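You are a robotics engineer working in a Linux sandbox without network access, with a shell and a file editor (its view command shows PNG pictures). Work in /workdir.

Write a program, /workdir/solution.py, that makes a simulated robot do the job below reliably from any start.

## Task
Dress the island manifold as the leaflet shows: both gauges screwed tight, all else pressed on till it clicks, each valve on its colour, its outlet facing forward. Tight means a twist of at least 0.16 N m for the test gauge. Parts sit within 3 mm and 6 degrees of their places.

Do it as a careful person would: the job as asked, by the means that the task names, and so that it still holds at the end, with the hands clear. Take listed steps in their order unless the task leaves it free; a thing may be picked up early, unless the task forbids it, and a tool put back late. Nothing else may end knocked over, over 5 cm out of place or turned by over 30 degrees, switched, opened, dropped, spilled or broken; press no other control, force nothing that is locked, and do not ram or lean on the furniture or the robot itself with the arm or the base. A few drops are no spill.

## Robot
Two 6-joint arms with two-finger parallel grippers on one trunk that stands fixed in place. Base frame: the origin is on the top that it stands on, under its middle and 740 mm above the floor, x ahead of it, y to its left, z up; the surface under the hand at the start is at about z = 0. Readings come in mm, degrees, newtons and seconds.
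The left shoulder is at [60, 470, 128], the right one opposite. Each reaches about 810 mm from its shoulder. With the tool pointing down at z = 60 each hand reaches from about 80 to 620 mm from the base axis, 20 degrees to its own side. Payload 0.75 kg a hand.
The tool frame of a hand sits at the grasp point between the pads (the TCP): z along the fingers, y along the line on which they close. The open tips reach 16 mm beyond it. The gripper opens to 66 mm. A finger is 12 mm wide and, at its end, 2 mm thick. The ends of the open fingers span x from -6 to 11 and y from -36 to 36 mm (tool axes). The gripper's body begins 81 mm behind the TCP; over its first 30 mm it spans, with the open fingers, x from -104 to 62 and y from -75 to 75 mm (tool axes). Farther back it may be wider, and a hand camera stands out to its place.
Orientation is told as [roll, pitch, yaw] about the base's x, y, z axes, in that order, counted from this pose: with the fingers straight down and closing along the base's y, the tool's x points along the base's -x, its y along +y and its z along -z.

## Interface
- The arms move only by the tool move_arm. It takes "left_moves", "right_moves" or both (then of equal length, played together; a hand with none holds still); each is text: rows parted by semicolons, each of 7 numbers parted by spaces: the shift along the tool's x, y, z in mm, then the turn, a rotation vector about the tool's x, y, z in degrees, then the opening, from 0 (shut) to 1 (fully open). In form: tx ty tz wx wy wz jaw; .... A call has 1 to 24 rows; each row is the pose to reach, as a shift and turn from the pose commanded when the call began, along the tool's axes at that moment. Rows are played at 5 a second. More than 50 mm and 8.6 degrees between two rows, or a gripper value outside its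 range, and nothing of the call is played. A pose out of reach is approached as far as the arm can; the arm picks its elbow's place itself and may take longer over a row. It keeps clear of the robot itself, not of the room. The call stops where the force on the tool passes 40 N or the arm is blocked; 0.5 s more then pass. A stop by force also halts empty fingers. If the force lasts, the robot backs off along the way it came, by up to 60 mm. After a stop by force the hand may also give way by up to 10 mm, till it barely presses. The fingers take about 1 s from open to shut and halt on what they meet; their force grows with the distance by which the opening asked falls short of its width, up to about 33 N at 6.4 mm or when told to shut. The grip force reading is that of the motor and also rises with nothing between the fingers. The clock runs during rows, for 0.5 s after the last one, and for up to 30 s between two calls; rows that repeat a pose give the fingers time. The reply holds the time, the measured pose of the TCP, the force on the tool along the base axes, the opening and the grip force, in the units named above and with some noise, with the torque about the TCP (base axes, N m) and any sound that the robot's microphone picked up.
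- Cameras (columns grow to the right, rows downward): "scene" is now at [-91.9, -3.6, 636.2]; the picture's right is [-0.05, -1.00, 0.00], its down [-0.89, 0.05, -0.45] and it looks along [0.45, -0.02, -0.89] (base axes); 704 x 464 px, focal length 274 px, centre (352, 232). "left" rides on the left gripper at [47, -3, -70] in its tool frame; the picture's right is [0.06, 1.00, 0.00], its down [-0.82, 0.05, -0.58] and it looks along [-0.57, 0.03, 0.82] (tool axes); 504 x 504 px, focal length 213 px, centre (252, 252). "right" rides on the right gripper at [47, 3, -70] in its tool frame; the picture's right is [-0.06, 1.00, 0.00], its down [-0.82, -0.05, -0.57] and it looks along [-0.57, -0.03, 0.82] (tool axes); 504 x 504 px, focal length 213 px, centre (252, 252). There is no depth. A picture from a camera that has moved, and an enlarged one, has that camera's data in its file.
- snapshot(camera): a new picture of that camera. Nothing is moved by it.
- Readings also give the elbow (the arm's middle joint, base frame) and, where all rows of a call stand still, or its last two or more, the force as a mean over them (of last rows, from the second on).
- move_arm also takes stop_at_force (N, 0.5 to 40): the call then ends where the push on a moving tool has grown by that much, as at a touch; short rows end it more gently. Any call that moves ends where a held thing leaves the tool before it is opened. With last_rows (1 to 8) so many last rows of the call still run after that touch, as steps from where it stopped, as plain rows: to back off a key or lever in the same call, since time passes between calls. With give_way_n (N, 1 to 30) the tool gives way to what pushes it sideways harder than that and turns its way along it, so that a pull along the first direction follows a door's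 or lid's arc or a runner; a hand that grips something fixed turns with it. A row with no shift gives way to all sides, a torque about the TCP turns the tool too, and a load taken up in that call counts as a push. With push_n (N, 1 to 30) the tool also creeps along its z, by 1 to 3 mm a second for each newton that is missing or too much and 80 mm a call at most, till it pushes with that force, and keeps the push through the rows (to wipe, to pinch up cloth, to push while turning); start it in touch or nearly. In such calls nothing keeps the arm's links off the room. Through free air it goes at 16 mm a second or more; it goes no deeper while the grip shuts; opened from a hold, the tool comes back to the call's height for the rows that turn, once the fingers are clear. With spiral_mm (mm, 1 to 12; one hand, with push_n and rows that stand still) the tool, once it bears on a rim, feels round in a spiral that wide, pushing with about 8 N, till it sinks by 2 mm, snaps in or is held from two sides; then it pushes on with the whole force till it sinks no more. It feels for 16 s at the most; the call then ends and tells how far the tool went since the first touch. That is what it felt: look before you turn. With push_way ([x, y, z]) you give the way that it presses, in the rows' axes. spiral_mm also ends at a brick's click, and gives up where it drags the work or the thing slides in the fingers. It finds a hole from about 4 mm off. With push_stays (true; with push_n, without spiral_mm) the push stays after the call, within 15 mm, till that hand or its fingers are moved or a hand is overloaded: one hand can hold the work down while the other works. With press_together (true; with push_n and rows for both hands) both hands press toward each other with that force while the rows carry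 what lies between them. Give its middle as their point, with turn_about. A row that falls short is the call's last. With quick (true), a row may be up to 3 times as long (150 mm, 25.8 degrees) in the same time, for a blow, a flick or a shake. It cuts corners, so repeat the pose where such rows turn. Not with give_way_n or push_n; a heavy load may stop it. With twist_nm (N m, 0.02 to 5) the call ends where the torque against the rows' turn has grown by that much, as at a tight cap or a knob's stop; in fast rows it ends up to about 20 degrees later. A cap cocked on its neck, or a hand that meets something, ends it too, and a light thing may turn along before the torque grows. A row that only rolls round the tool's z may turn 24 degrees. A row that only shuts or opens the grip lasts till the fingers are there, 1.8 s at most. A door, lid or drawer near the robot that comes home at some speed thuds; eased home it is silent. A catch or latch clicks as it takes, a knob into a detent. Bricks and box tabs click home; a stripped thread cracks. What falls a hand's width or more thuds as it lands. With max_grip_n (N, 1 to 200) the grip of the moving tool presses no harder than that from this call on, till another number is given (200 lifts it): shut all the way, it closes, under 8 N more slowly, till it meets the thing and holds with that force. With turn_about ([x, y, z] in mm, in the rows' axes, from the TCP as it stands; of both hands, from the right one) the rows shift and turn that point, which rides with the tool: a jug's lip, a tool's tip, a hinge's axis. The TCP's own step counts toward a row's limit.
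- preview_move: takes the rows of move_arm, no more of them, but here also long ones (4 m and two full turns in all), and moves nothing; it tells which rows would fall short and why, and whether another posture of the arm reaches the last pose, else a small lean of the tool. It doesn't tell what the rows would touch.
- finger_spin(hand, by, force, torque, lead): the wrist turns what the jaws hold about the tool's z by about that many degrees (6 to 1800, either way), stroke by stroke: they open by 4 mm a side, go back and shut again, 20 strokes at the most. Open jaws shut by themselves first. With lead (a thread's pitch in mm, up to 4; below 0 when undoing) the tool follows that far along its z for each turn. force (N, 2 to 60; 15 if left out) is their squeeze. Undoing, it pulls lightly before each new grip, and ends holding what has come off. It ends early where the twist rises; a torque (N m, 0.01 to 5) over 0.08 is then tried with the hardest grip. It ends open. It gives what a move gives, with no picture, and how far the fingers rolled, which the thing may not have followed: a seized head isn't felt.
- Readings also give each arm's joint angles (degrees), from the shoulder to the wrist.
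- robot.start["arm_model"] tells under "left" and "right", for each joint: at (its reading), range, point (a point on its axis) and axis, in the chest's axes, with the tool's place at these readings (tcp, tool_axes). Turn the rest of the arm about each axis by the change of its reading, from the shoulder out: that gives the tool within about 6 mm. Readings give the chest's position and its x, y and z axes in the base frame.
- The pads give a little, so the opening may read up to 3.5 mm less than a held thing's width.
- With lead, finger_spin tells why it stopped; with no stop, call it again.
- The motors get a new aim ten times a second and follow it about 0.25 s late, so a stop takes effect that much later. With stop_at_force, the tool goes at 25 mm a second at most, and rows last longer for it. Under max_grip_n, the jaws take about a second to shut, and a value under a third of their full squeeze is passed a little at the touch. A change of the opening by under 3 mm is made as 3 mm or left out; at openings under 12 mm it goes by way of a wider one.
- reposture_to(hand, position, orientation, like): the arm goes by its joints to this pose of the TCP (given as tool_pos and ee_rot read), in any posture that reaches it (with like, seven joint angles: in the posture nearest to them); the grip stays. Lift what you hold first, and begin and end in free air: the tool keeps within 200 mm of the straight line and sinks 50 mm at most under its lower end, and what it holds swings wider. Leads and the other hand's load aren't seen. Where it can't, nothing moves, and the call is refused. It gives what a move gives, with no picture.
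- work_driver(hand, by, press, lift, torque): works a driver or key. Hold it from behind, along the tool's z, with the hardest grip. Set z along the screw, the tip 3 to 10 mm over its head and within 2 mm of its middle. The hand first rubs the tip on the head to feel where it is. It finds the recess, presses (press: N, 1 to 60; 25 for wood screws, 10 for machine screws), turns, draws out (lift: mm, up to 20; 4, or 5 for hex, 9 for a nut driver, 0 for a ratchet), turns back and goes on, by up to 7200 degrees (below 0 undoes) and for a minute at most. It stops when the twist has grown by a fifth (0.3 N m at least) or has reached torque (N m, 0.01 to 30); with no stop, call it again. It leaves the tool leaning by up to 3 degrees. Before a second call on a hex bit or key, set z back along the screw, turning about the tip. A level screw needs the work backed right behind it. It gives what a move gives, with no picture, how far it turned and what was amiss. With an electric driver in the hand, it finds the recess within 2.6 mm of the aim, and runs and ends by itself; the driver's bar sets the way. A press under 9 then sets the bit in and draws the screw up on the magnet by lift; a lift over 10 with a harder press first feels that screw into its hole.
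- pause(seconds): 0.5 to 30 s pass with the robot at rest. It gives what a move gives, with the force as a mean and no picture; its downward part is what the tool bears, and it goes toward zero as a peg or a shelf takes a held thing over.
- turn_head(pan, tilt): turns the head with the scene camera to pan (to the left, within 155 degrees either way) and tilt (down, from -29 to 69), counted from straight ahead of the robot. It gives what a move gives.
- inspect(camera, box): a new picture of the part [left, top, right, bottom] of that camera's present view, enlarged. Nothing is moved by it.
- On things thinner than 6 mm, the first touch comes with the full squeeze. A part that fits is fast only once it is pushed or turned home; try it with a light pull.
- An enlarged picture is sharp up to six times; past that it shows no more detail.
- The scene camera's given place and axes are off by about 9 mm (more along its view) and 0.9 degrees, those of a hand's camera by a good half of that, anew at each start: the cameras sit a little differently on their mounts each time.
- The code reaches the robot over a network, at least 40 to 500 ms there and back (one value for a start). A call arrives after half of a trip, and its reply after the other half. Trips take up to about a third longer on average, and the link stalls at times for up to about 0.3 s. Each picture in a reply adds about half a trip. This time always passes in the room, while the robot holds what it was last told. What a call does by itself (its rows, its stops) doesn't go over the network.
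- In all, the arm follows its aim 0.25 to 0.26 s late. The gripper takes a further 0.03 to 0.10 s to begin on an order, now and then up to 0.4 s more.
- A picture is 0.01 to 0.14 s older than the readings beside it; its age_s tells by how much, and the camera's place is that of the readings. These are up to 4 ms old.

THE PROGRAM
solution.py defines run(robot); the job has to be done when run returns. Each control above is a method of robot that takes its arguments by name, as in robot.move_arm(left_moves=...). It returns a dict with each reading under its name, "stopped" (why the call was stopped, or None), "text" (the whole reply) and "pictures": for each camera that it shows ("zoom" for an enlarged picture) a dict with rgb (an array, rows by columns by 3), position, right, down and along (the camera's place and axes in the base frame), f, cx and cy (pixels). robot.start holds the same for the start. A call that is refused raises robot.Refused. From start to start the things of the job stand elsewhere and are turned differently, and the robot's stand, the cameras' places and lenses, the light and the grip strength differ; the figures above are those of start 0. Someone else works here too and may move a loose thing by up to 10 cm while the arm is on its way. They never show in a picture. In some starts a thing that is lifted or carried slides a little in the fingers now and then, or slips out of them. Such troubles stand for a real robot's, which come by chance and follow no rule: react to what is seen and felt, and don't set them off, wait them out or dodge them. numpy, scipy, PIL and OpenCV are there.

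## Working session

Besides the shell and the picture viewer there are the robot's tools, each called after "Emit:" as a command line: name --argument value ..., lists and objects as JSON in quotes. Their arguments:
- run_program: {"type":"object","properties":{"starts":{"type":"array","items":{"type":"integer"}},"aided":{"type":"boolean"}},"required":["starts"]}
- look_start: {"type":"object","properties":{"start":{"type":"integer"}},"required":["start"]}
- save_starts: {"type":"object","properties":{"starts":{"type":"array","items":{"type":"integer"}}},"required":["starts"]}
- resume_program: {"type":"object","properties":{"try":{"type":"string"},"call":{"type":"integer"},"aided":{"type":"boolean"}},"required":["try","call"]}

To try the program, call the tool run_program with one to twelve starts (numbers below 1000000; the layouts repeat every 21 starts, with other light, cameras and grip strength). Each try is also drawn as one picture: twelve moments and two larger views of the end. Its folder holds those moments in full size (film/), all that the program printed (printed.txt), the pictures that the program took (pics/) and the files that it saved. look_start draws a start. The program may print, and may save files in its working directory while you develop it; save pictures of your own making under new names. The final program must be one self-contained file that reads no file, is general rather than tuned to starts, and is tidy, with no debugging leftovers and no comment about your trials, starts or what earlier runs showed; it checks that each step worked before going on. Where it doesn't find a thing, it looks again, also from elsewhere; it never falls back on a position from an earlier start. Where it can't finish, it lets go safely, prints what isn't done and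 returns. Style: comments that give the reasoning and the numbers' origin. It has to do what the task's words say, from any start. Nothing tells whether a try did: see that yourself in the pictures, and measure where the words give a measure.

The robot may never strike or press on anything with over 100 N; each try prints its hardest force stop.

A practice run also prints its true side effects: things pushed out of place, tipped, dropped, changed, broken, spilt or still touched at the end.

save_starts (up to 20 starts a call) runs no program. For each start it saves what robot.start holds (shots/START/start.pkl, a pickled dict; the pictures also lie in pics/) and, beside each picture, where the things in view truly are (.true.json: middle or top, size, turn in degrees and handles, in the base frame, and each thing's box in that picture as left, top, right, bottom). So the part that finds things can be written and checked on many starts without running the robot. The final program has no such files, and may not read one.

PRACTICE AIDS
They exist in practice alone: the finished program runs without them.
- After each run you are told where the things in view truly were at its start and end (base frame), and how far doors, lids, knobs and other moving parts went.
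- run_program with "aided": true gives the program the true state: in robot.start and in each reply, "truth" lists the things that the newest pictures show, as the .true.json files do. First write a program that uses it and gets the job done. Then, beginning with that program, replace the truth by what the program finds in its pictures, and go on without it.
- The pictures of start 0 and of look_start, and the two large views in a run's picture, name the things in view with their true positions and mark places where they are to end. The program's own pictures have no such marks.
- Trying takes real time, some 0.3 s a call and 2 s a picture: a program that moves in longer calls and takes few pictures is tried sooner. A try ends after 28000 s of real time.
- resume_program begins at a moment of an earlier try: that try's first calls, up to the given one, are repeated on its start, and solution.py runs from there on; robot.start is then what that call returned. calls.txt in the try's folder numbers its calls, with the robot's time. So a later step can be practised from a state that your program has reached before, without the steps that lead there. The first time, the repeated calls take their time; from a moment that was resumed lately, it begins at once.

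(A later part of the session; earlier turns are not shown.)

Emit:
run_program --starts '[0,3,5]' --aided true

```text
start 0: the program ran to its end; ended at 2373 s after 1852 calls; force stops 2, the hardest at 50 N; side effects: none; picture: runs/021_start0/film.png
truly, at the start (base frame, mm): red banded valve middle [196.0, 140.0, 12.0], turned 121.0 degrees; red handwheel middle [361.0, -358.0, 10.0], turned 97.0 degrees; yellow banded valve middle [199.0, 319.0, 12.0], turned 101.0 degrees; red handwheel middle [200.0, -312.0, 10.0], turned -168.0 degrees; blue banded valve middle [565.0, 450.0, 12.0], turned -124.0 degrees; blue handwheel middle [435.0, -336.0, 10.0], turned 113.0 degrees; green banded valve middle [335.0, 238.0, 12.0], turned -119.0 degrees; blue handwheel middle [235.0, -384.0, 10.0], turned 101.0 degrees; white banded valve middle [448.0, 151.0, 12.0], turned 79.0 degrees; blue handwheel middle [123.0, -93.0, 10.0], turned 165.0 degrees; test gauge middle [496.0, -447.0, 25.0], turned -107.0 degrees; water hammer arrester middle [275.0, 421.0, 13.0], turned 43.0 degrees; red supply pipe middle [507.0, 348.0, 61.0], turned -105.0 degrees; test gauge middle [301.0, -214.0, 25.0], turned -82.0 degrees; water hammer arrester middle [450.0, -202.0, 13.0], turned -105.0 degrees; blue supply pipe middle [493.0, 294.0, 61.0], turned -105.0 degrees
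truly, at the end (base frame, mm): red banded valve middle [355.0, -25.0, 98.0], turned -91.0 degrees; red handwheel middle [362.0, -25.0, 128.0], turned -135.0 degrees; yellow banded valve middle [354.0, -85.0, 98.0], turned -90.0 degrees; red handwheel middle [361.0, -85.0, 128.0], turned -109.0 degrees; blue banded valve middle [271.0, -25.0, 98.0], turned -90.0 degrees; blue handwheel middle [278.0, -25.0, 128.0], turned -118.0 degrees; green banded valve middle [271.0, -84.0, 98.0], turned -95.0 degrees; blue handwheel middle [278.0, -145.0, 128.0], turned -157.0 degrees; white banded valve middle [271.0, -145.0, 98.0], turned -89.0 degrees; blue handwheel middle [278.0, -85.0, 128.0], turned 31.0 degrees; test gauge middle [278.0, 100.0, 91.0], turned -149.0 degrees; water hammer arrester middle [362.0, 35.0, 113.0], turned -28.0 degrees; red supply pipe middle [507.0, 348.0, 61.0], turned -105.0 degrees; test gauge middle [362.0, 100.0, 91.0], turned 79.0 degrees; water hammer arrester middle [278.0, 35.0, 113.0], turned -164.0 degrees; blue supply pipe middle [493.0, 294.0, 61.0], turned -105.0 degrees
848 back arrester: the left arm was stopped: stopped in row 5 (left hand): the held thing left the tool; the comma
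1852 Not done: back red pipe, front blue pipe
calls 1852 pics 762 sim 2373 cpu 318 real 2806

start 3: the program ran to its end; ended at 6371 s after 3612 calls; force stops 0; side effects: none; picture: runs/021_start3/film.png
truly, at the start (base frame, mm): red banded valve middle [418.0, 249.0, 12.0], turned 94.0 degrees; red handwheel middle [190.0, 103.0, 10.0], turned 92.0 degrees; yellow banded valve middle [507.0, 236.0, 12.0], turned 133.0 degrees; red handwheel middle [103.0, 49.0, 10.0], turned -103.0 degrees; blue banded valve middle [146.0, 273.0, 12.0], turned 97.0 degrees; blue handwheel middle [196.0, -73.0, 10.0], turned -144.0 degrees; green banded valve middle [203.0, 388.0, 12.0], turned -160.0 degrees; blue handwheel middle [108.0, -180.0, 10.0], turned 34.0 degrees; white banded valve middle [496.0, 491.0, 12.0], turned -133.0 degrees; blue handwheel middle [404.0, -305.0, 10.0], turned -39.0 degrees; test gauge middle [353.0, -479.0, 25.0], turned -99.0 degrees; water hammer arrester middle [327.0, 366.0, 13.0], turned -85.0 degrees; red supply pipe middle [415.0, 389.0, 61.0], turned -84.0 degrees; test gauge middle [362.0, -209.0, 25.0], turned 29.0 degrees; water hammer arrester middle [244.0, -267.0, 13.0], turned -24.0 degrees; blue supply pipe middle [420.0, 333.0, 61.0], turned -84.0 degrees
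truly, at the end (base frame, mm): red banded valve middle [355.0, -25.0, 98.0], turned -91.0 degrees; red handwheel middle [362.0, -85.0, 128.0], turned 73.0 degrees; yellow banded valve middle [355.0, -85.0, 98.0], turned -91.0 degrees; red handwheel middle [362.0, -25.0, 129.0], turned 118.0 degrees; blue banded valve middle [271.0, -25.0, 98.0], turned -91.0 degrees; blue handwheel middle [278.0, -145.0, 128.0], turned -27.0 degrees; green banded valve middle [271.0, -85.0, 98.0], turned -91.0 degrees; blue handwheel middle [278.0, -85.0, 128.0], turned 109.0 degrees; white banded valve middle [271.0, -145.0, 98.0], turned -90.0 degrees; blue handwheel middle [278.0, -25.0, 128.0], turned 110.0 degrees; test gauge middle [362.0, 100.0, 91.0], turned 134.0 degrees; water hammer arrester middle [278.0, 35.0, 113.0], turned -62.0 degrees; red supply pipe middle [362.0, 160.0, 121.0], turned -97.0 degrees; test gauge middle [592.0, -507.0, 25.0], turned -57.0 degrees; water hammer arrester middle [362.0, 35.0, 113.0], turned -178.0 degrees; blue supply pipe middle [278.0, 160.0, 121.0], turned -78.0 degrees
127 front gauge: the right arm was stopped: stopped in row 2 (right hand): the held thing left the tool; the comma
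1291 front gauge: no gauge is in sight
3387 back red handwheel on the yellow valve: the right arm finds no free way
3405 back red handwheel on the yellow valve: the right arm finds no free way
3612 Not done: front gauge, back red handwheel on the red valve
calls 3612 pics 1427 sim 6371 cpu 584 real 5987

start 5: the program ran to its end; ended at 2261 s after 1491 calls; force stops 0; side effects: none; picture: runs/021_start5/film.png
truly, at the start (base frame, mm): red banded valve middle [326.0, 421.0, 12.0], turned 144.0 degrees; red handwheel middle [330.0, -271.0, 10.0], turned 33.0 degrees; yellow banded valve middle [176.0, 241.0, 12.0], turned 86.0 degrees; red handwheel middle [203.0, -133.0, 10.0], turned -136.0 degrees; blue banded valve middle [193.0, 464.0, 12.0], turned -71.0 degrees; blue handwheel middle [263.0, -266.0, 10.0], turned -101.0 degrees; green banded valve middle [80.0, 259.0, 12.0], turned -41.0 degrees; blue handwheel middle [432.0, -425.0, 10.0], turned 85.0 degrees; white banded valve middle [100.0, 85.0, 12.0], turned -106.0 degrees; blue handwheel middle [448.0, -212.0, 10.0], turned -108.0 degrees; test gauge middle [189.0, 51.0, 25.0], turned 93.0 degrees; water hammer arrester middle [522.0, 356.0, 13.0], turned -105.0 degrees; red supply pipe middle [408.0, 292.0, 61.0], turned -101.0 degrees; test gauge middle [246.0, -448.0, 25.0], turned 158.0 degrees; water hammer arrester middle [97.0, -335.0, 13.0], turned -24.0 degrees; blue supply pipe middle [397.0, 237.0, 61.0], turned -101.0 degrees
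truly, at the end (base frame, mm): red banded valve middle [354.0, -25.0, 98.0], turned -91.0 degrees; red handwheel middle [361.0, -26.0, 128.0], turned -46.0 degrees; yellow banded valve middle [354.0, -85.0, 98.0], turned -90.0 degrees; red handwheel middle [361.0, -86.0, 128.0], turned -152.0 degrees; blue banded valve middle [271.0, -25.0, 98.0], turned -89.0 degrees; blue handwheel middle [278.0, -85.0, 128.0], turned 76.0 degrees; green banded valve middle [271.0, -85.0, 98.0], turned -89.0 degrees; blue handwheel middle [278.0, -25.0, 128.0], turned -131.0 degrees; white banded valve middle [271.0, -145.0, 98.0], turned -91.0 degrees; blue handwheel middle [278.0, -145.0, 128.0], turned 50.0 degrees; test gauge middle [362.0, 100.0, 91.0], turned -15.0 degrees; water hammer arrester middle [362.0, 35.0, 113.0], turned -106.0 degrees; red supply pipe middle [362.0, 160.0, 121.0], turned -68.0 degrees; test gauge middle [91.0, -96.0, 25.0], turned 157.0 degrees; water hammer arrester middle [278.0, 35.0, 113.0], turned 76.0 degrees; blue supply pipe middle [278.0, 160.0, 121.0], turned -156.0 degrees
564 back arrester: the left arm was stopped: stopped in row 3 (left hand): the held thing left the tool; the comma
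1102 front white valve: the white valve is not in the fingers
1491 Not done: front gauge
calls 1491 pics 458 sim 2261 cpu 270 real 2523
```

```bash
cd /workdir; wc -l src/*.py; ls runs | tail -10
```

```text
    91 src/a_geom.py
   136 src/b_shape.py
    42 src/b_solid.py
    28 src/c_colours.py
   149 src/c_things.py
   225 src/d_see.py
   119 src/e_body.py
   161 src/f_arm.py
   177 src/g_world.py
   132 src/h_measure.py
   178 src/i_find.py
   249 src/j_plan.py
   157 src/k_handle.py
   163 src/l_fit.py
   125 src/m_job.py
  2132 total
020_start12
020_start16
020_start19
020_start4
020_start6
020_start7
020_start8
021_start0
021_start3
021_start5
```

```bash
cd /workdir; cat src/a_geom.py src/b_shape.py src/b_solid.py src/c_colours.py src/c_things.py
```

```text
import collections
import functools
import itertools

import cv2
import numpy as np
from scipy.optimize import least_squares
from scipy.spatial.transform import Rotation


class Trouble(Exception):
    """A step did not work out; the job makes the arms safe, looks again and tries anew."""


# --------------------------------------------------------------------------------------------------
# Poses: 4 x 4 matrices, or stacks of them. Lengths are in mm, angles in degrees, forces in N.
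# --------------------------------------------------------------------------------------------------

X, Y, Z = np.eye(3)
SAME = np.eye(4)
inv, norm = np.linalg.inv, np.linalg.norm


def shift(x=0.0, y=0.0, z=0.0):
    pose = np.zeros(np.broadcast(x, y, z).shape + (4, 4)) + SAME
    pose[..., 0, 3], pose[..., 1, 3], pose[..., 2, 3] = x, y, z
    return pose


def axis_turn(axis, angle):
    i, j = (axis + 1) % 3, (axis + 2) % 3
    pose = np.zeros(np.shape(angle) + (4, 4)) + SAME
    pose[..., i, i] = pose[..., j, j] = np.cos(np.radians(angle))
    pose[..., j, i] = np.sin(np.radians(angle))
    pose[..., i, j] = -pose[..., j, i]
    return pose


def rot_x(angle):
    return axis_turn(0, angle)


def rot_y(angle):
    return axis_turn(1, angle)


def rot_z(angle):
    return axis_turn(2, angle)


def from_step(step):
    """The pose of a step: a shift and a rotation vector, as in a row of move_arm."""
    step = np.asarray(step, float)
    pose = shift(*step.T[:3])
    pose[..., :3, :3] = Rotation.from_rotvec(step[..., 3:], degrees=True).as_matrix()
    return pose


def to_step(pose):
    return np.concatenate([pose[..., :3, 3], Rotation.from_matrix(pose[..., :3, :3]).as_rotvec(degrees=True)], -1)


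def carry(pose, points):
    points = np.asarray(points, float)
    return points @ np.swapaxes(pose[..., :3, :3], -1, -2) + (pose[..., None, :3, 3] if points.ndim > 1 else pose[..., :3, 3])


def unit(vector):
    return vector / np.maximum(norm(vector, axis=-1, keepdims=True), 1e-9)


def angle_between(a, b):
    return np.degrees(np.arccos(np.clip(np.sum(unit(a) * unit(b), -1), -1, 1)))


def bearing(x, y):
    return np.degrees(np.arctan2(y, x))


def wrap(angle):
    return (angle + 180) % 360 - 180


def grid(*ranges):
    return np.array(list(itertools.product(*ranges)), float)


def span(half, step):
    return np.arange(-round(half / step), round(half / step) + 1) * step


# --------------------------------------------------------------------------------------------------
# Shapes: solids of cones and prisms, each with a material, that rays can be cast on.
# --------------------------------------------------------------------------------------------------

WOOD, BOARD, BRASS, COPPER, STEEL, WHITE, BLACK, RED, BLUE, GREEN, YELLOW, OTHER = range(12)


def rectangle(x, y):
    return [(x[0], y[0]), (x[1], y[0]), (x[1], y[1]), (x[0], y[1])]


class Shape:
    def __init__(self, spacing):
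        self.spacing = spacing                  # between the sample points on an edge, mm
        self.cone_rows, self.prism_rows, self.edge_rows = [], [], []

    def turned(self, frame, *profile):
        """A turned surface about the frame's z: (radius, height), material, (radius, height), ..."""
        for (r0, h0), material, (r1, h1) in zip(profile[0::2], profile[1::2], profile[2::2]):
            h1 = h1 if abs(h1 - h0) > 0.01 else h0 + 0.01           # a flat ring is a very flat cone
            self.cone_rows.append([*frame[:3, 3], *frame[:3, 2], r0, h0, r1, h1, material])
        for radius, height in profile[0::2]:
            a = np.linspace(0, 2 * np.pi, int(6.3 * radius / self.spacing), endpoint=False)
            out = np.c_[np.cos(a), np.sin(a), 0 * a]
            self.edge_rows.append(np.c_[carry(frame, radius * out + height * Z), np.cross(Z, out) @ frame[:3, :3].T])
        return self

    def prism(self, frame, corners, low, high, material, top_corners=None):
        """A convex prism along the frame's z, tapered if top_corners differ; corners go round anticlockwise."""
        foot = carry(frame, [(*corner, low) for corner in corners])
        top = carry(frame, [(*corner, high) for corner in top_corners or corners])
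        sides, rise = np.roll(foot, -1, 0) - foot, top - foot
        normals = np.r_[unit(np.cross(sides, rise)), [-frame[:3, 2], frame[:3, 2]]]
        planes = np.c_[normals, np.sum(normals * np.r_[foot, [foot[0], top[0]]], 1)]
        middle = (foot + top).mean(0) / 2
        self.prism_rows.append((np.resize(planes, (8, 4)), [*middle, norm(np.r_[foot, top] - middle, axis=1).max(), material]))
        for start, way in [*zip(foot, sides), *zip(top, np.roll(top, -1, 0) - top), *zip(foot, rise)]:
            count = int(norm(way) / self.spacing)
            share = (np.arange(count)[:, None] + 0.5) / max(count, 1)
            self.edge_rows.append(np.c_[start + share * way, np.tile(unit(way), (count, 1))])
        return self

    def box(self, frame, x, y, z, material):
        return self.prism(frame, rectangle(x, y), *z, material)

    def hexagon(self, frame, across, low, high, material):
        """A flat faces the frame's x."""
        a = np.radians(np.arange(30, 390, 60))
        return self.prism(frame, across / 3 ** 0.5 * np.c_[np.cos(a), np.sin(a)], low, high, material)

    def done(self):
        self.cones = np.array(self.cone_rows, float).reshape(-1, 11)
        self.planes = np.array([row[0] for row in self.prism_rows]).reshape(-1, 8, 4)
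        self.edges = np.concatenate(self.edge_rows)
        r0, h0, r1, h1, material = self.cones[:, 6:].T
        balls = np.c_[self.cones[:, :3] + self.cones[:, 3:6] * (h0 + h1)[:, None] / 2,
                      np.hypot(np.maximum(r0, r1), (h1 - h0) / 2), material]
        self.balls = np.r_[balls, np.array([row[1] for row in self.prism_rows]).reshape(-1, 5)]
        low, high = self.edges[:, :3].min(0), self.edges[:, :3].max(0)
        self.middle, self.radius = (low + high) / 2, norm(high - low) / 2 + 2
        return self

    def cast(self, eye, rays):
        """Distance and material of the first hit of each unit ray; inf and WOOD for a miss."""
        depth, material = np.full(len(rays), np.inf), np.full(len(rays), WOOD)
        to_ball = self.balls[:, :3] - eye
        touch = np.sum(to_ball ** 2, 1) - self.balls[:, 3] ** 2
        ray, solid = np.nonzero(rays @ to_ball.T > np.where(touch > 0, np.sqrt(np.abs(touch)), -np.inf))
        on_cone = solid < len(self.cones)
        reach = np.empty(len(ray))
        with np.errstate(invalid="ignore", divide="ignore"):
            reach[on_cone] = cone_hits(self.cones[solid[on_cone]], eye, rays[ray[on_cone]])
            reach[~on_cone] = prism_hits(self.planes[solid[~on_cone] - len(self.cones)], eye, rays[ray[~on_cone]])
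        order = np.flatnonzero(np.isfinite(reach))
        order = order[np.argsort(-reach[order])]                    # the nearest hit is written last
        depth[ray[order]], material[ray[order]] = reach[order], self.balls[solid[order], 4]
        return depth, material

    def contour(self, eye):
        """Points and directions of all lines where an edge may show: corners, rims and cones' sides."""
        cones = self.cones[np.abs(self.cones[:, 9] - self.cones[:, 7]) > self.spacing / 2]
        origin, axis = cones[:, :3], cones[:, 3:6]
        r0, h0, r1, h1 = cones[:, 6:10].T[:, :, None]
        height = np.sum((eye - origin) * axis, 1, keepdims=True)
        radial = eye - origin - height * axis
        # A line of sight grazes the cone at this angle round its axis, counted from the eye's side.
        cos = (r0 + (r1 - r0) * (height - h0) / (h1 - h0)) / np.maximum(norm(radial, axis=1, keepdims=True), 1e-6)
        cos = np.clip(cos, -1, 1)
        count = np.ceil(np.abs(h1 - h0)[:, 0] / self.spacing).astype(int)
        index = np.repeat(np.arange(len(cones)), count)
        share = ((np.arange(len(index)) - (np.cumsum(count) - count)[index] + 0.5) / count[index])[:, None]
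        rows = [self.edges]
        for side in (-1, 1):
            out = cos * unit(radial) + side * np.sqrt(1 - cos ** 2) * np.cross(axis, unit(radial))
            start, way = origin + h0 * axis + r0 * out, (h1 - h0) * axis + (r1 - r0) * out
            rows.append(np.c_[start[index] + share * way[index], unit(way)[index]])
        rows = np.concatenate(rows)
        return rows[:, :3], rows[:, 3:]


def cone_hits(cones, eye, rays):
    offset, axis = eye - cones[:, :3], cones[:, 3:6]
    r0, h0, r1, h1 = cones[:, 6:10].T
    slope = (r1 - r0) / (h1 - h0)
    height, climb = np.sum(offset * axis, 1), np.sum(rays * axis, 1)
    radius = r0 + slope * (height - h0)
    a = 1 - climb ** 2 * (1 + slope ** 2)
    b = np.sum(offset * rays, 1) - height * climb - radius * slope * climb
    c = np.sum(offset ** 2, 1) - height ** 2 - radius ** 2
    roots = (-b + np.array([[-1], [1]]) * np.sqrt(b * b - a * c)) / a
    share = (height + roots * climb - h0) / (h1 - h0)
    return np.where((roots > 0) & (share >= 0) & (share <= 1), roots, np.inf).min(0)


def prism_hits(planes, eye, rays):
    closing = np.einsum("npk,nk->np", planes[..., :3], rays)
    reach = (planes[..., 3] - planes[..., :3] @ eye) / closing
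    enter = np.where(closing < 0, reach, -np.inf).max(1)
    leave = np.where(closing >= 0, reach, np.inf).min(1)
    return np.where((enter <= leave) & (enter > 0), enter, np.inf)


def cast_all(things, eye, rays):
    """The first hit on any of the (shape, pose) pairs: distance, material and the pair's index."""
    depth, material, owner = np.full(len(rays), np.inf), np.full(len(rays), WOOD), np.full(len(rays), -1)
    for index, (shape, pose) in enumerate(things):
        to_middle = carry(pose, shape.middle) - eye
        touch = to_middle @ to_middle - shape.radius ** 2
        near = np.flatnonzero(rays @ to_middle > (np.sqrt(touch) if touch > 0 else -np.inf))
        if len(near):
            reach, found = shape.cast(carry(inv(pose), eye), rays[near] @ pose[:3, :3])
            first = reach < depth[near]
            depth[near[first]], material[near[first]], owner[near[first]] = reach[first], found[first], index
    return depth, material, owner


# --------------------------------------------------------------------------------------------------
# Room: obstacles are plain solids, and what moves among them is a set of balls.
# --------------------------------------------------------------------------------------------------


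class Solid:
    """An obstacle: a box from z = low to high whose upright edges are rounded; with no width, a cylinder."""

    def __init__(self, pose, low, high, radius=0.0, half_x=0.0, half_y=0.0):
        self.pose, self.radius = pose @ shift(z=(low + high) / 2), radius
        self.half = np.array([half_x, half_y, (high - low) / 2])
        self.bounds = np.abs(self.pose[:3, :3]) @ (self.half + (radius, radius, 0))

    def moved(self, pose):
        return Solid(pose @ self.pose, -self.half[2], self.half[2], self.radius, *self.half[:2])

    def balls(self):
        """Small balls that line a cylinder's skin."""
        around, along = grid(range(0, 360, 45), np.linspace(-1, 1, int(self.half[2] / 10) + 2)).T
        skin = self.pose @ rot_z(around) @ shift(self.radius - 1, 0, along * (self.half[2] - 1))
        return np.c_[skin[:, :3, 3], np.full(len(skin), 1.5)]

    def distance(self, points):
        x, y, z = np.moveaxis(np.abs((points - self.pose[:3, 3]) @ self.pose[:3, :3]) - self.half, -1, 0)
        side = np.hypot(np.maximum(x, 0), np.maximum(y, 0)) + np.minimum(np.maximum(x, y), 0) - self.radius
        return np.hypot(np.maximum(side, 0), np.maximum(z, 0)) + np.minimum(np.maximum(side, z), 0)


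def box_solid(pose, x, y, z):
    return Solid(pose @ shift(np.mean(x), np.mean(y)), *z, 0, np.ptp(x) / 2, np.ptp(y) / 2)


def clearance(balls, solids, enough=30.0):
    """For each set of balls (sets by balls by 4), its least distance from the solids, up to enough."""
    least = np.full(len(balls), enough)
    low, high = (balls[..., :3] - balls[..., 3:]).min(1) - enough, (balls[..., :3] + balls[..., 3:]).max(1) + enough
    for solid in solids:
        middle = solid.pose[:3, 3]
        near = np.all((low < middle + solid.bounds) & (high > middle - solid.bounds), 1)
        if near.any():
            least[near] = np.minimum(least[near], (solid.distance(balls[near, :, :3]) - balls[near, :, 3]).min(1))
    return least
# How each material looks, measured over pictures of all three cameras in varied light, as a few normal
# distributions each: weight; mean and spread of the three colour features; their correlations.
COLOURS = [
    (WOOD, 0.89, (0.401, 0.263, 0.00), (0.008, 0.007, 0.22), (-0.59, -0.43, 0.34)),
    (WOOD, 0.09, (0.380, 0.285, 0.32), (0.013, 0.014, 0.23), (-0.87, -0.55, 0.53)),
    (WOOD, 0.02, (0.406, 0.258, -0.58), (0.012, 0.013, 0.28), (-0.83, -0.34, 0.37)),
    (BOARD, 0.90, (0.422, 0.239, -0.12), (0.010, 0.010, 0.30), (-0.76, -0.46, 0.41)),
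    (BOARD, 0.10, (0.403, 0.260, -0.38), (0.045, 0.049, 0.57), (-0.99, -0.76, 0.77)),
    (BRASS, 0.47, (0.483, 0.152, -0.10), (0.016, 0.016, 0.27), (-0.87, -0.66, 0.59)),
    (BRASS, 0.40, (0.521, 0.126, -0.49), (0.034, 0.035, 0.28), (-0.95, -0.49, 0.47)),
    (BRASS, 0.13, (0.404, 0.236, 0.43), (0.043, 0.051, 0.31), (-0.96, -0.65, 0.56)),
    (COPPER, 0.94, (0.553, 0.160, -0.39), (0.039, 0.031, 0.34), (-0.97, -0.68, 0.67)),
    (COPPER, 0.06, (0.462, 0.228, -0.03), (0.070, 0.058, 0.58), (-0.97, -0.83, 0.77)),
    (STEEL, 0.80, (0.338, 0.331, 0.26), (0.016, 0.018, 0.34), (-0.91, -0.49, 0.47)),
    (STEEL, 0.20, (0.389, 0.277, -0.23), (0.026, 0.030, 0.35), (-0.94, -0.69, 0.71)),
    (WHITE, 0.83, (0.333, 0.336, 0.56), (0.009, 0.009, 0.25), (-0.69, -0.42, 0.41)),
    (WHITE, 0.17, (0.347, 0.320, 0.11), (0.022, 0.024, 0.51), (-0.94, -0.57, 0.57)),
    (BLACK, 0.73, (0.393, 0.274, -1.03), (0.026, 0.029, 0.35), (-0.96, -0.43, 0.41)),
    (BLACK, 0.27, (0.516, 0.205, -2.05), (0.077, 0.049, 0.46), (-0.93, -0.01, -0.18)),
    (RED, 0.80, (0.586, 0.197, -0.16), (0.048, 0.029, 0.25), (-0.98, -0.59, 0.59)),
    (RED, 0.20, (0.607, 0.172, -0.68), (0.047, 0.026, 0.40), (-0.93, -0.50, 0.54)),
    (BLUE, 0.73, (0.199, 0.509, -0.06), (0.019, 0.022, 0.24), (-0.94, 0.20, -0.25)),
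    (BLUE, 0.27, (0.244, 0.460, -0.42), (0.033, 0.039, 0.47), (-0.97, 0.25, -0.29)),
    (GREEN, 0.59, (0.252, 0.298, -0.36), (0.015, 0.010, 0.27), (-0.09, -0.03, 0.37)),
    (GREEN, 0.41, (0.290, 0.278, -0.52), (0.031, 0.021, 0.49), (-0.30, 0.31, 0.52)),
    (YELLOW, 0.89, (0.497, 0.117, 0.02), (0.026, 0.032, 0.38), (-0.91, -0.67, 0.46)),
    (YELLOW, 0.11, (0.431, 0.184, 0.45), (0.036, 0.042, 0.18), (-0.95, -0.27, 0.28)),
]
# --------------------------------------------------------------------------------------------------
# The things of the job. All sizes are measured from close pictures.
# A part's frame: the origin is in its mouth, z runs along its axis, x along a valve's outlet.
# The manifold's frame: the origin is under the board's middle, x points away from the outlets' side.
# --------------------------------------------------------------------------------------------------

FRONT, BACK, TUBE_Z, BOARD_TOP = -42, 42, 45.7, 18
ELBOW_Y, NIPPLE_Y, STUB_Y = 150, 90, (25, -35, -95, -155)
ELBOW_TOP, NIPPLE_TOP, STUB_TOP = 89.6, 78.8, 87.4


def manifold_shape():
    shape = Shape(3).box(SAME, (-89, 89), (-200, 200), (0, BOARD_TOP), BOARD)
    for label in ((124.8, 174.9), (-115.1, 15)):
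        shape.box(SAME, (-86.7, -69.5), label, (BOARD_TOP, BOARD_TOP + 0.2), WHITE)
    for x, ring, sleeves in ((FRONT, BLUE, (None, BLUE, GREEN, WHITE)), (BACK, RED, (None, RED, YELLOW, None))):
        tube = shift(x, 0, TUBE_Z) @ rot_x(-90)
        shape.turned(tube, (0, -182.4), COPPER, (15.2, -182.4), COPPER, (15.2, -173.3), COPPER, (13.9, -173.3), COPPER,
                     (13.9, 134), BRASS, (16.2, 134), BRASS, (16.2, 175.3), BRASS, (0, 175.3))
        for y in (119.5, -125.2):                                   # clamps on their rails
            shape.box(shift(x, y), (-24, 24), (-8, 8), (BOARD_TOP, BOARD_TOP + 10), OTHER)
            shape.turned(tube, (13.9, y - 6.5), STEEL, (15.2, y - 6.5), STEEL, (15.2, y + 6.5), STEEL, (13.9, y + 6.5))
        shape.turned(shift(x, ELBOW_Y), (16, TUBE_Z), BRASS, (16, 61.7), BRASS, (17.1, 62.7), BRASS, (17.1, 86.7), BRASS,
                     (15, 86.7), ring, (15, ELBOW_TOP), ring, (11.3, ELBOW_TOP), ring, (0, 77.6))
        shape.hexagon(shift(x, NIPPLE_Y), 21.7, 55.7, 65.5, BRASS)
        shape.turned(shift(x, NIPPLE_Y), (7.8, 65.5), BRASS, (7.8, 77.3), BRASS, (4, NIPPLE_TOP), OTHER, (0, NIPPLE_TOP))
        for y, colour in zip(STUB_Y, sleeves):
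            shape.turned(shift(x, y), (10.5, TUBE_Z), colour or COPPER, (10.5, 63.8), COPPER, (11.5, 63.8), COPPER, (11.5, 65.3),
                         COPPER, (7.6, 65.3), COPPER, (7.6, 86.6), COPPER, (6.8, STUB_TOP), COPPER, (6.05, STUB_TOP), BLACK,
                         (0, STUB_TOP))
            if colour:
                shape.turned(tube, (14.7, y - 16.4), colour, (14.7, y + 16.4))
                shape.box(shift(x, y, TUBE_Z), (-15, -14.8), (-17, 17), (-5.5, 5.5), WHITE)
    return shape.done()


MANIFOLD = manifold_shape()
MANIFOLD_SOLIDS = [box_solid(SAME, (-89, 89), (-200, 200), (0, BOARD_TOP))] + [
    solid for x in (FRONT, BACK) for solid in (
        Solid(shift(x, 0, TUBE_Z) @ rot_x(-90), -183, 176, 16.2), Solid(shift(x, ELBOW_Y), TUBE_Z, ELBOW_TOP, 17.1),
        Solid(shift(x, NIPPLE_Y), TUBE_Z, NIPPLE_TOP, 11), *(Solid(shift(x, y), TUBE_Z, STUB_TOP, 9) for y in STUB_Y))]

# The leaflet leans on a stand; its frame is under the middle of the sheet's foot.
LEAFLET_SHEET = shift(z=3) @ rot_y(30)
LEAFLET = Shape(6).box(LEAFLET_SHEET, (0, 2), (-210, 210), (0, 302), WHITE).done()
LEAFLET_SOLIDS = [box_solid(LEAFLET_SHEET, (-3, 110), (-213, 213), (-3, 305))]

# The pipes stand in a wooden block; its frame is midway between them, y along their line.
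PIPE_PITCH, PIPE_FOOT, BLOCK_TOP = 56, 6, 35
BLOCK = Shape(6).box(SAME, (-20, 20), (-50, 50), (0, BLOCK_TOP), BOARD).done()
BLOCK_SOLID = box_solid(SAME, (-21, 21), (-51, 51), (0, BLOCK_TOP + 1))


def push_fitting(collar, radius):
    """The profile that valves, arresters and the cap begin with: a socket and its release collar."""
    return (0, 12), collar, (8.2, 1), collar, (radius, 0), collar, (radius, 4.4), BRASS, (13.5, 4.4)


OUTLET = shift(z=35.8) @ rot_y(90)


def valve_shape(colour):
    return (Shape(1.2).turned(SAME, *push_fitting(colour, 12.6), BRASS, (13.5, 7.1), colour, (13.9, 7.1), colour, (13.9, 19.1),
                              BRASS, (13.5, 19.1), BRASS, (13.5, 20.2), BRASS, (11.2, 26), BRASS, (10, 26), BRASS, (10, 45.6))
            .hexagon(SAME, 20, 45.6, 51.8, BRASS).turned(SAME, (3.8, 51.8), STEEL, (3.8, 62.5), STEEL, (2.8, 63.7), STEEL, (0, 63.7))
            .turned(OUTLET, (6.2, 7), BRASS, (6.2, 18.1)).hexagon(OUTLET, 15.5, 18.1, 26.8, STEEL).done())


def turned_shape(spacing, *profile):
    return Shape(spacing).turned(SAME, *profile).done()


def lying(height, middle, tilt, roll=0):
    """The pose of a part that lies on its side along x, with the point middle of its axis at that height."""
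    return shift(z=height) @ rot_y(tilt) @ rot_z(roll) @ shift(z=-middle)


class Kind:
    """A kind of part.

    marks: the materials by which it is spotted. body: (from, to, radius) of cylinders that enclose it.
    rests: the ways it can rest on the bench, the usual ones (so many as usual) first.
    holds: heights on its axis where the pads may take it, best first; the first so many as fits serve to fit it."""

    def __init__(self, name, shape, marks, body, rests, usual, holds, fits, outlet=()):
        self.name, self.shape, self.marks, self.body = name, shape, marks, body
        self.rests, self.usual, self.holds, self.fits, self.outlet = rests, usual, holds, fits, outlet
        self.length, self.radius = body[-1][1], max(radius for _, _, radius in body)
        self.middle = shift(z=self.length / 2)
        self.solids = [Solid(SAME, *piece) for piece in body] + [Solid(OUTLET, *piece) for piece in outlet]
        self.balls = np.concatenate([solid.balls() for solid in self.solids])

    def radius_between(self, low, high):
        return max([radius for start, end, radius in self.body if start < high and end > low], default=0)


def valve(name, colour):
    # On its side it leans on its outlet, to the left or to the right.
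    rests = [lying(12.4, 33, 93, 83), lying(12.4, 33, 93, -83), SAME, lying(12.4, 33, 93, 180)]
    return Kind(f"{name} valve", valve_shape(colour), (colour, BRASS) if colour == YELLOW else (colour,),
                [(0, 21, 13.9), (21, 52, 11), (52, 63.7, 3.8)], rests, 3, (13, 17, 45), 3, [(0, 18, 6.2), (18, 26.8, 8.9)])


def handwheel(name, colour):
    shape = turned_shape(1.2, (0, 6), OTHER, (3.5, 0), colour, (8, 0), colour, (8, 7.5), colour, (16.9, 7.5), colour, (16.9, 16.2),
                         colour, (14.8, 18.7), colour, (5.45, 18.7), STEEL, (5.45, 19), STEEL, (0, 19))
    return Kind(f"{name} handwheel", shape, (colour,), [(0, 7.5, 8), (7.5, 19, 16.9)],
                [SAME, shift(z=19) @ rot_x(180), lying(12, 10, 40), lying(16.9, 12, 90)], 1, (12, 6.5), 1)


def pipe(name, colour):
    shape = turned_shape(2, (0, 0), OTHER, (8.5, 0), colour, (11.1, 0), colour, (11.1, 109.2), colour, (10.3, 110), colour,
                         (8.5, 110), OTHER, (0, 110))
    return Kind(f"{name} pipe", shape, (colour,), [(0, 110, 11.1)], [shift(z=PIPE_FOOT), lying(11.1, 55, 90)], 1, (75, 45), 1)


GAUGE = Kind("gauge", turned_shape(
    1.8, (0, 8), OTHER, (7, 0), BRASS, (14.5, 0), BRASS, (14.5, 17), BRASS, (10, 17), BRASS, (10, 30.2), BLACK, (25.5, 30.2), BLACK,
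    (25.5, 46.5), STEEL, (25.5, 50), STEEL, (23, 50), STEEL, (23, 47.5), WHITE, (2.3, 47.5), BLACK, (0, 47.5)),
    (WHITE, BRASS), [(0, 30, 14.5), (30, 50, 25.5)], [SAME, lying(20.4, 25, 70), shift(z=50) @ rot_x(180)], 1, (36, 12), 1)
ARRESTER = Kind("arrester", turned_shape(
    1.5, *push_fitting(WHITE, 13), BRASS, (13.5, 20.5), BRASS, (11.4, 27.5), BRASS, (12.2, 27.5), BRASS, (12.2, 32.3), BRASS,
    (11.4, 32.3), COPPER, (11.4, 48.3), WHITE, (11.4, 66.8), BLUE, (11.4, 71.5), WHITE, (11.4, 74.9), COPPER, (11.4, 86.1), COPPER,
    (8.6, 92), COPPER, (0, 93)),
    (WHITE, COPPER), [(0, 21, 13.5), (21, 93, 11.4)], [lying(12.5, 46.5, 92), SAME], 2, (63, 38, 12), 2)
CAP = Kind("cap", turned_shape(1.2, *push_fitting(STEEL, 12.8), BRASS, (13.5, 21.6), BRASS, (11.2, 28), BRASS, (10.3, 31.6), BRASS,
                               (0, 31.6)),
           (BRASS,), [(0, 22, 13.5), (22, 31.6, 11.2)], [SAME, lying(13.5, 16, 90), shift(z=31.6) @ rot_x(180)], 1, (14, 19), 2)
BLUE_PIPE, RED_PIPE = pipe("blue", BLUE), pipe("red", RED)
BLUE_WHEEL, RED_WHEEL = handwheel("blue", BLUE), handwheel("red", RED)


class Seat:
    """A place on the manifold. pose: the part's when it is home; depth: how far it travels from the rim to there."""

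    def __init__(self, kind, x, y, home, rim, on=None):
        self.kind, self.pose, self.depth, self.on = kind, shift(x, y, home) @ rot_z(180), rim - home, on
        self.name = f"{'front' if x == FRONT else 'back'} {kind.name}" + (f" on the {on.kind.name}" if on else "")


VALVE_SEATS = [Seat(valve(name, colour), x, STUB_Y[stub], 66, STUB_TOP) for name, colour, x, stub in (
    ("red", RED, BACK, 1), ("yellow", YELLOW, BACK, 2), ("blue", BLUE, FRONT, 1), ("green", GREEN, FRONT, 2), ("white", WHITE, FRONT, 3))]
# The leaflet's steps in their order. Within a step the back row goes first, so that no hand has to reach over a new part.
SEATS = [Seat(GAUGE, BACK, NIPPLE_Y, 66, NIPPLE_TOP), Seat(GAUGE, FRONT, NIPPLE_Y, 66, NIPPLE_TOP),
         Seat(RED_PIPE, BACK, ELBOW_Y, 66, ELBOW_TOP), Seat(BLUE_PIPE, FRONT, ELBOW_Y, 66, ELBOW_TOP),
         Seat(CAP, BACK, STUB_Y[3], 66, STUB_TOP), Seat(ARRESTER, BACK, STUB_Y[0], 66, STUB_TOP),
         Seat(ARRESTER, FRONT, STUB_Y[0], 66, STUB_TOP), *VALVE_SEATS,
         *(Seat(RED_WHEEL if seat.pose[0, 3] == BACK else BLUE_WHEEL, *seat.pose[:2, 3], 118.5, 129.7, seat) for seat in VALVE_SEATS)]
KINDS = list(dict.fromkeys(seat.kind for seat in SEATS))
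```

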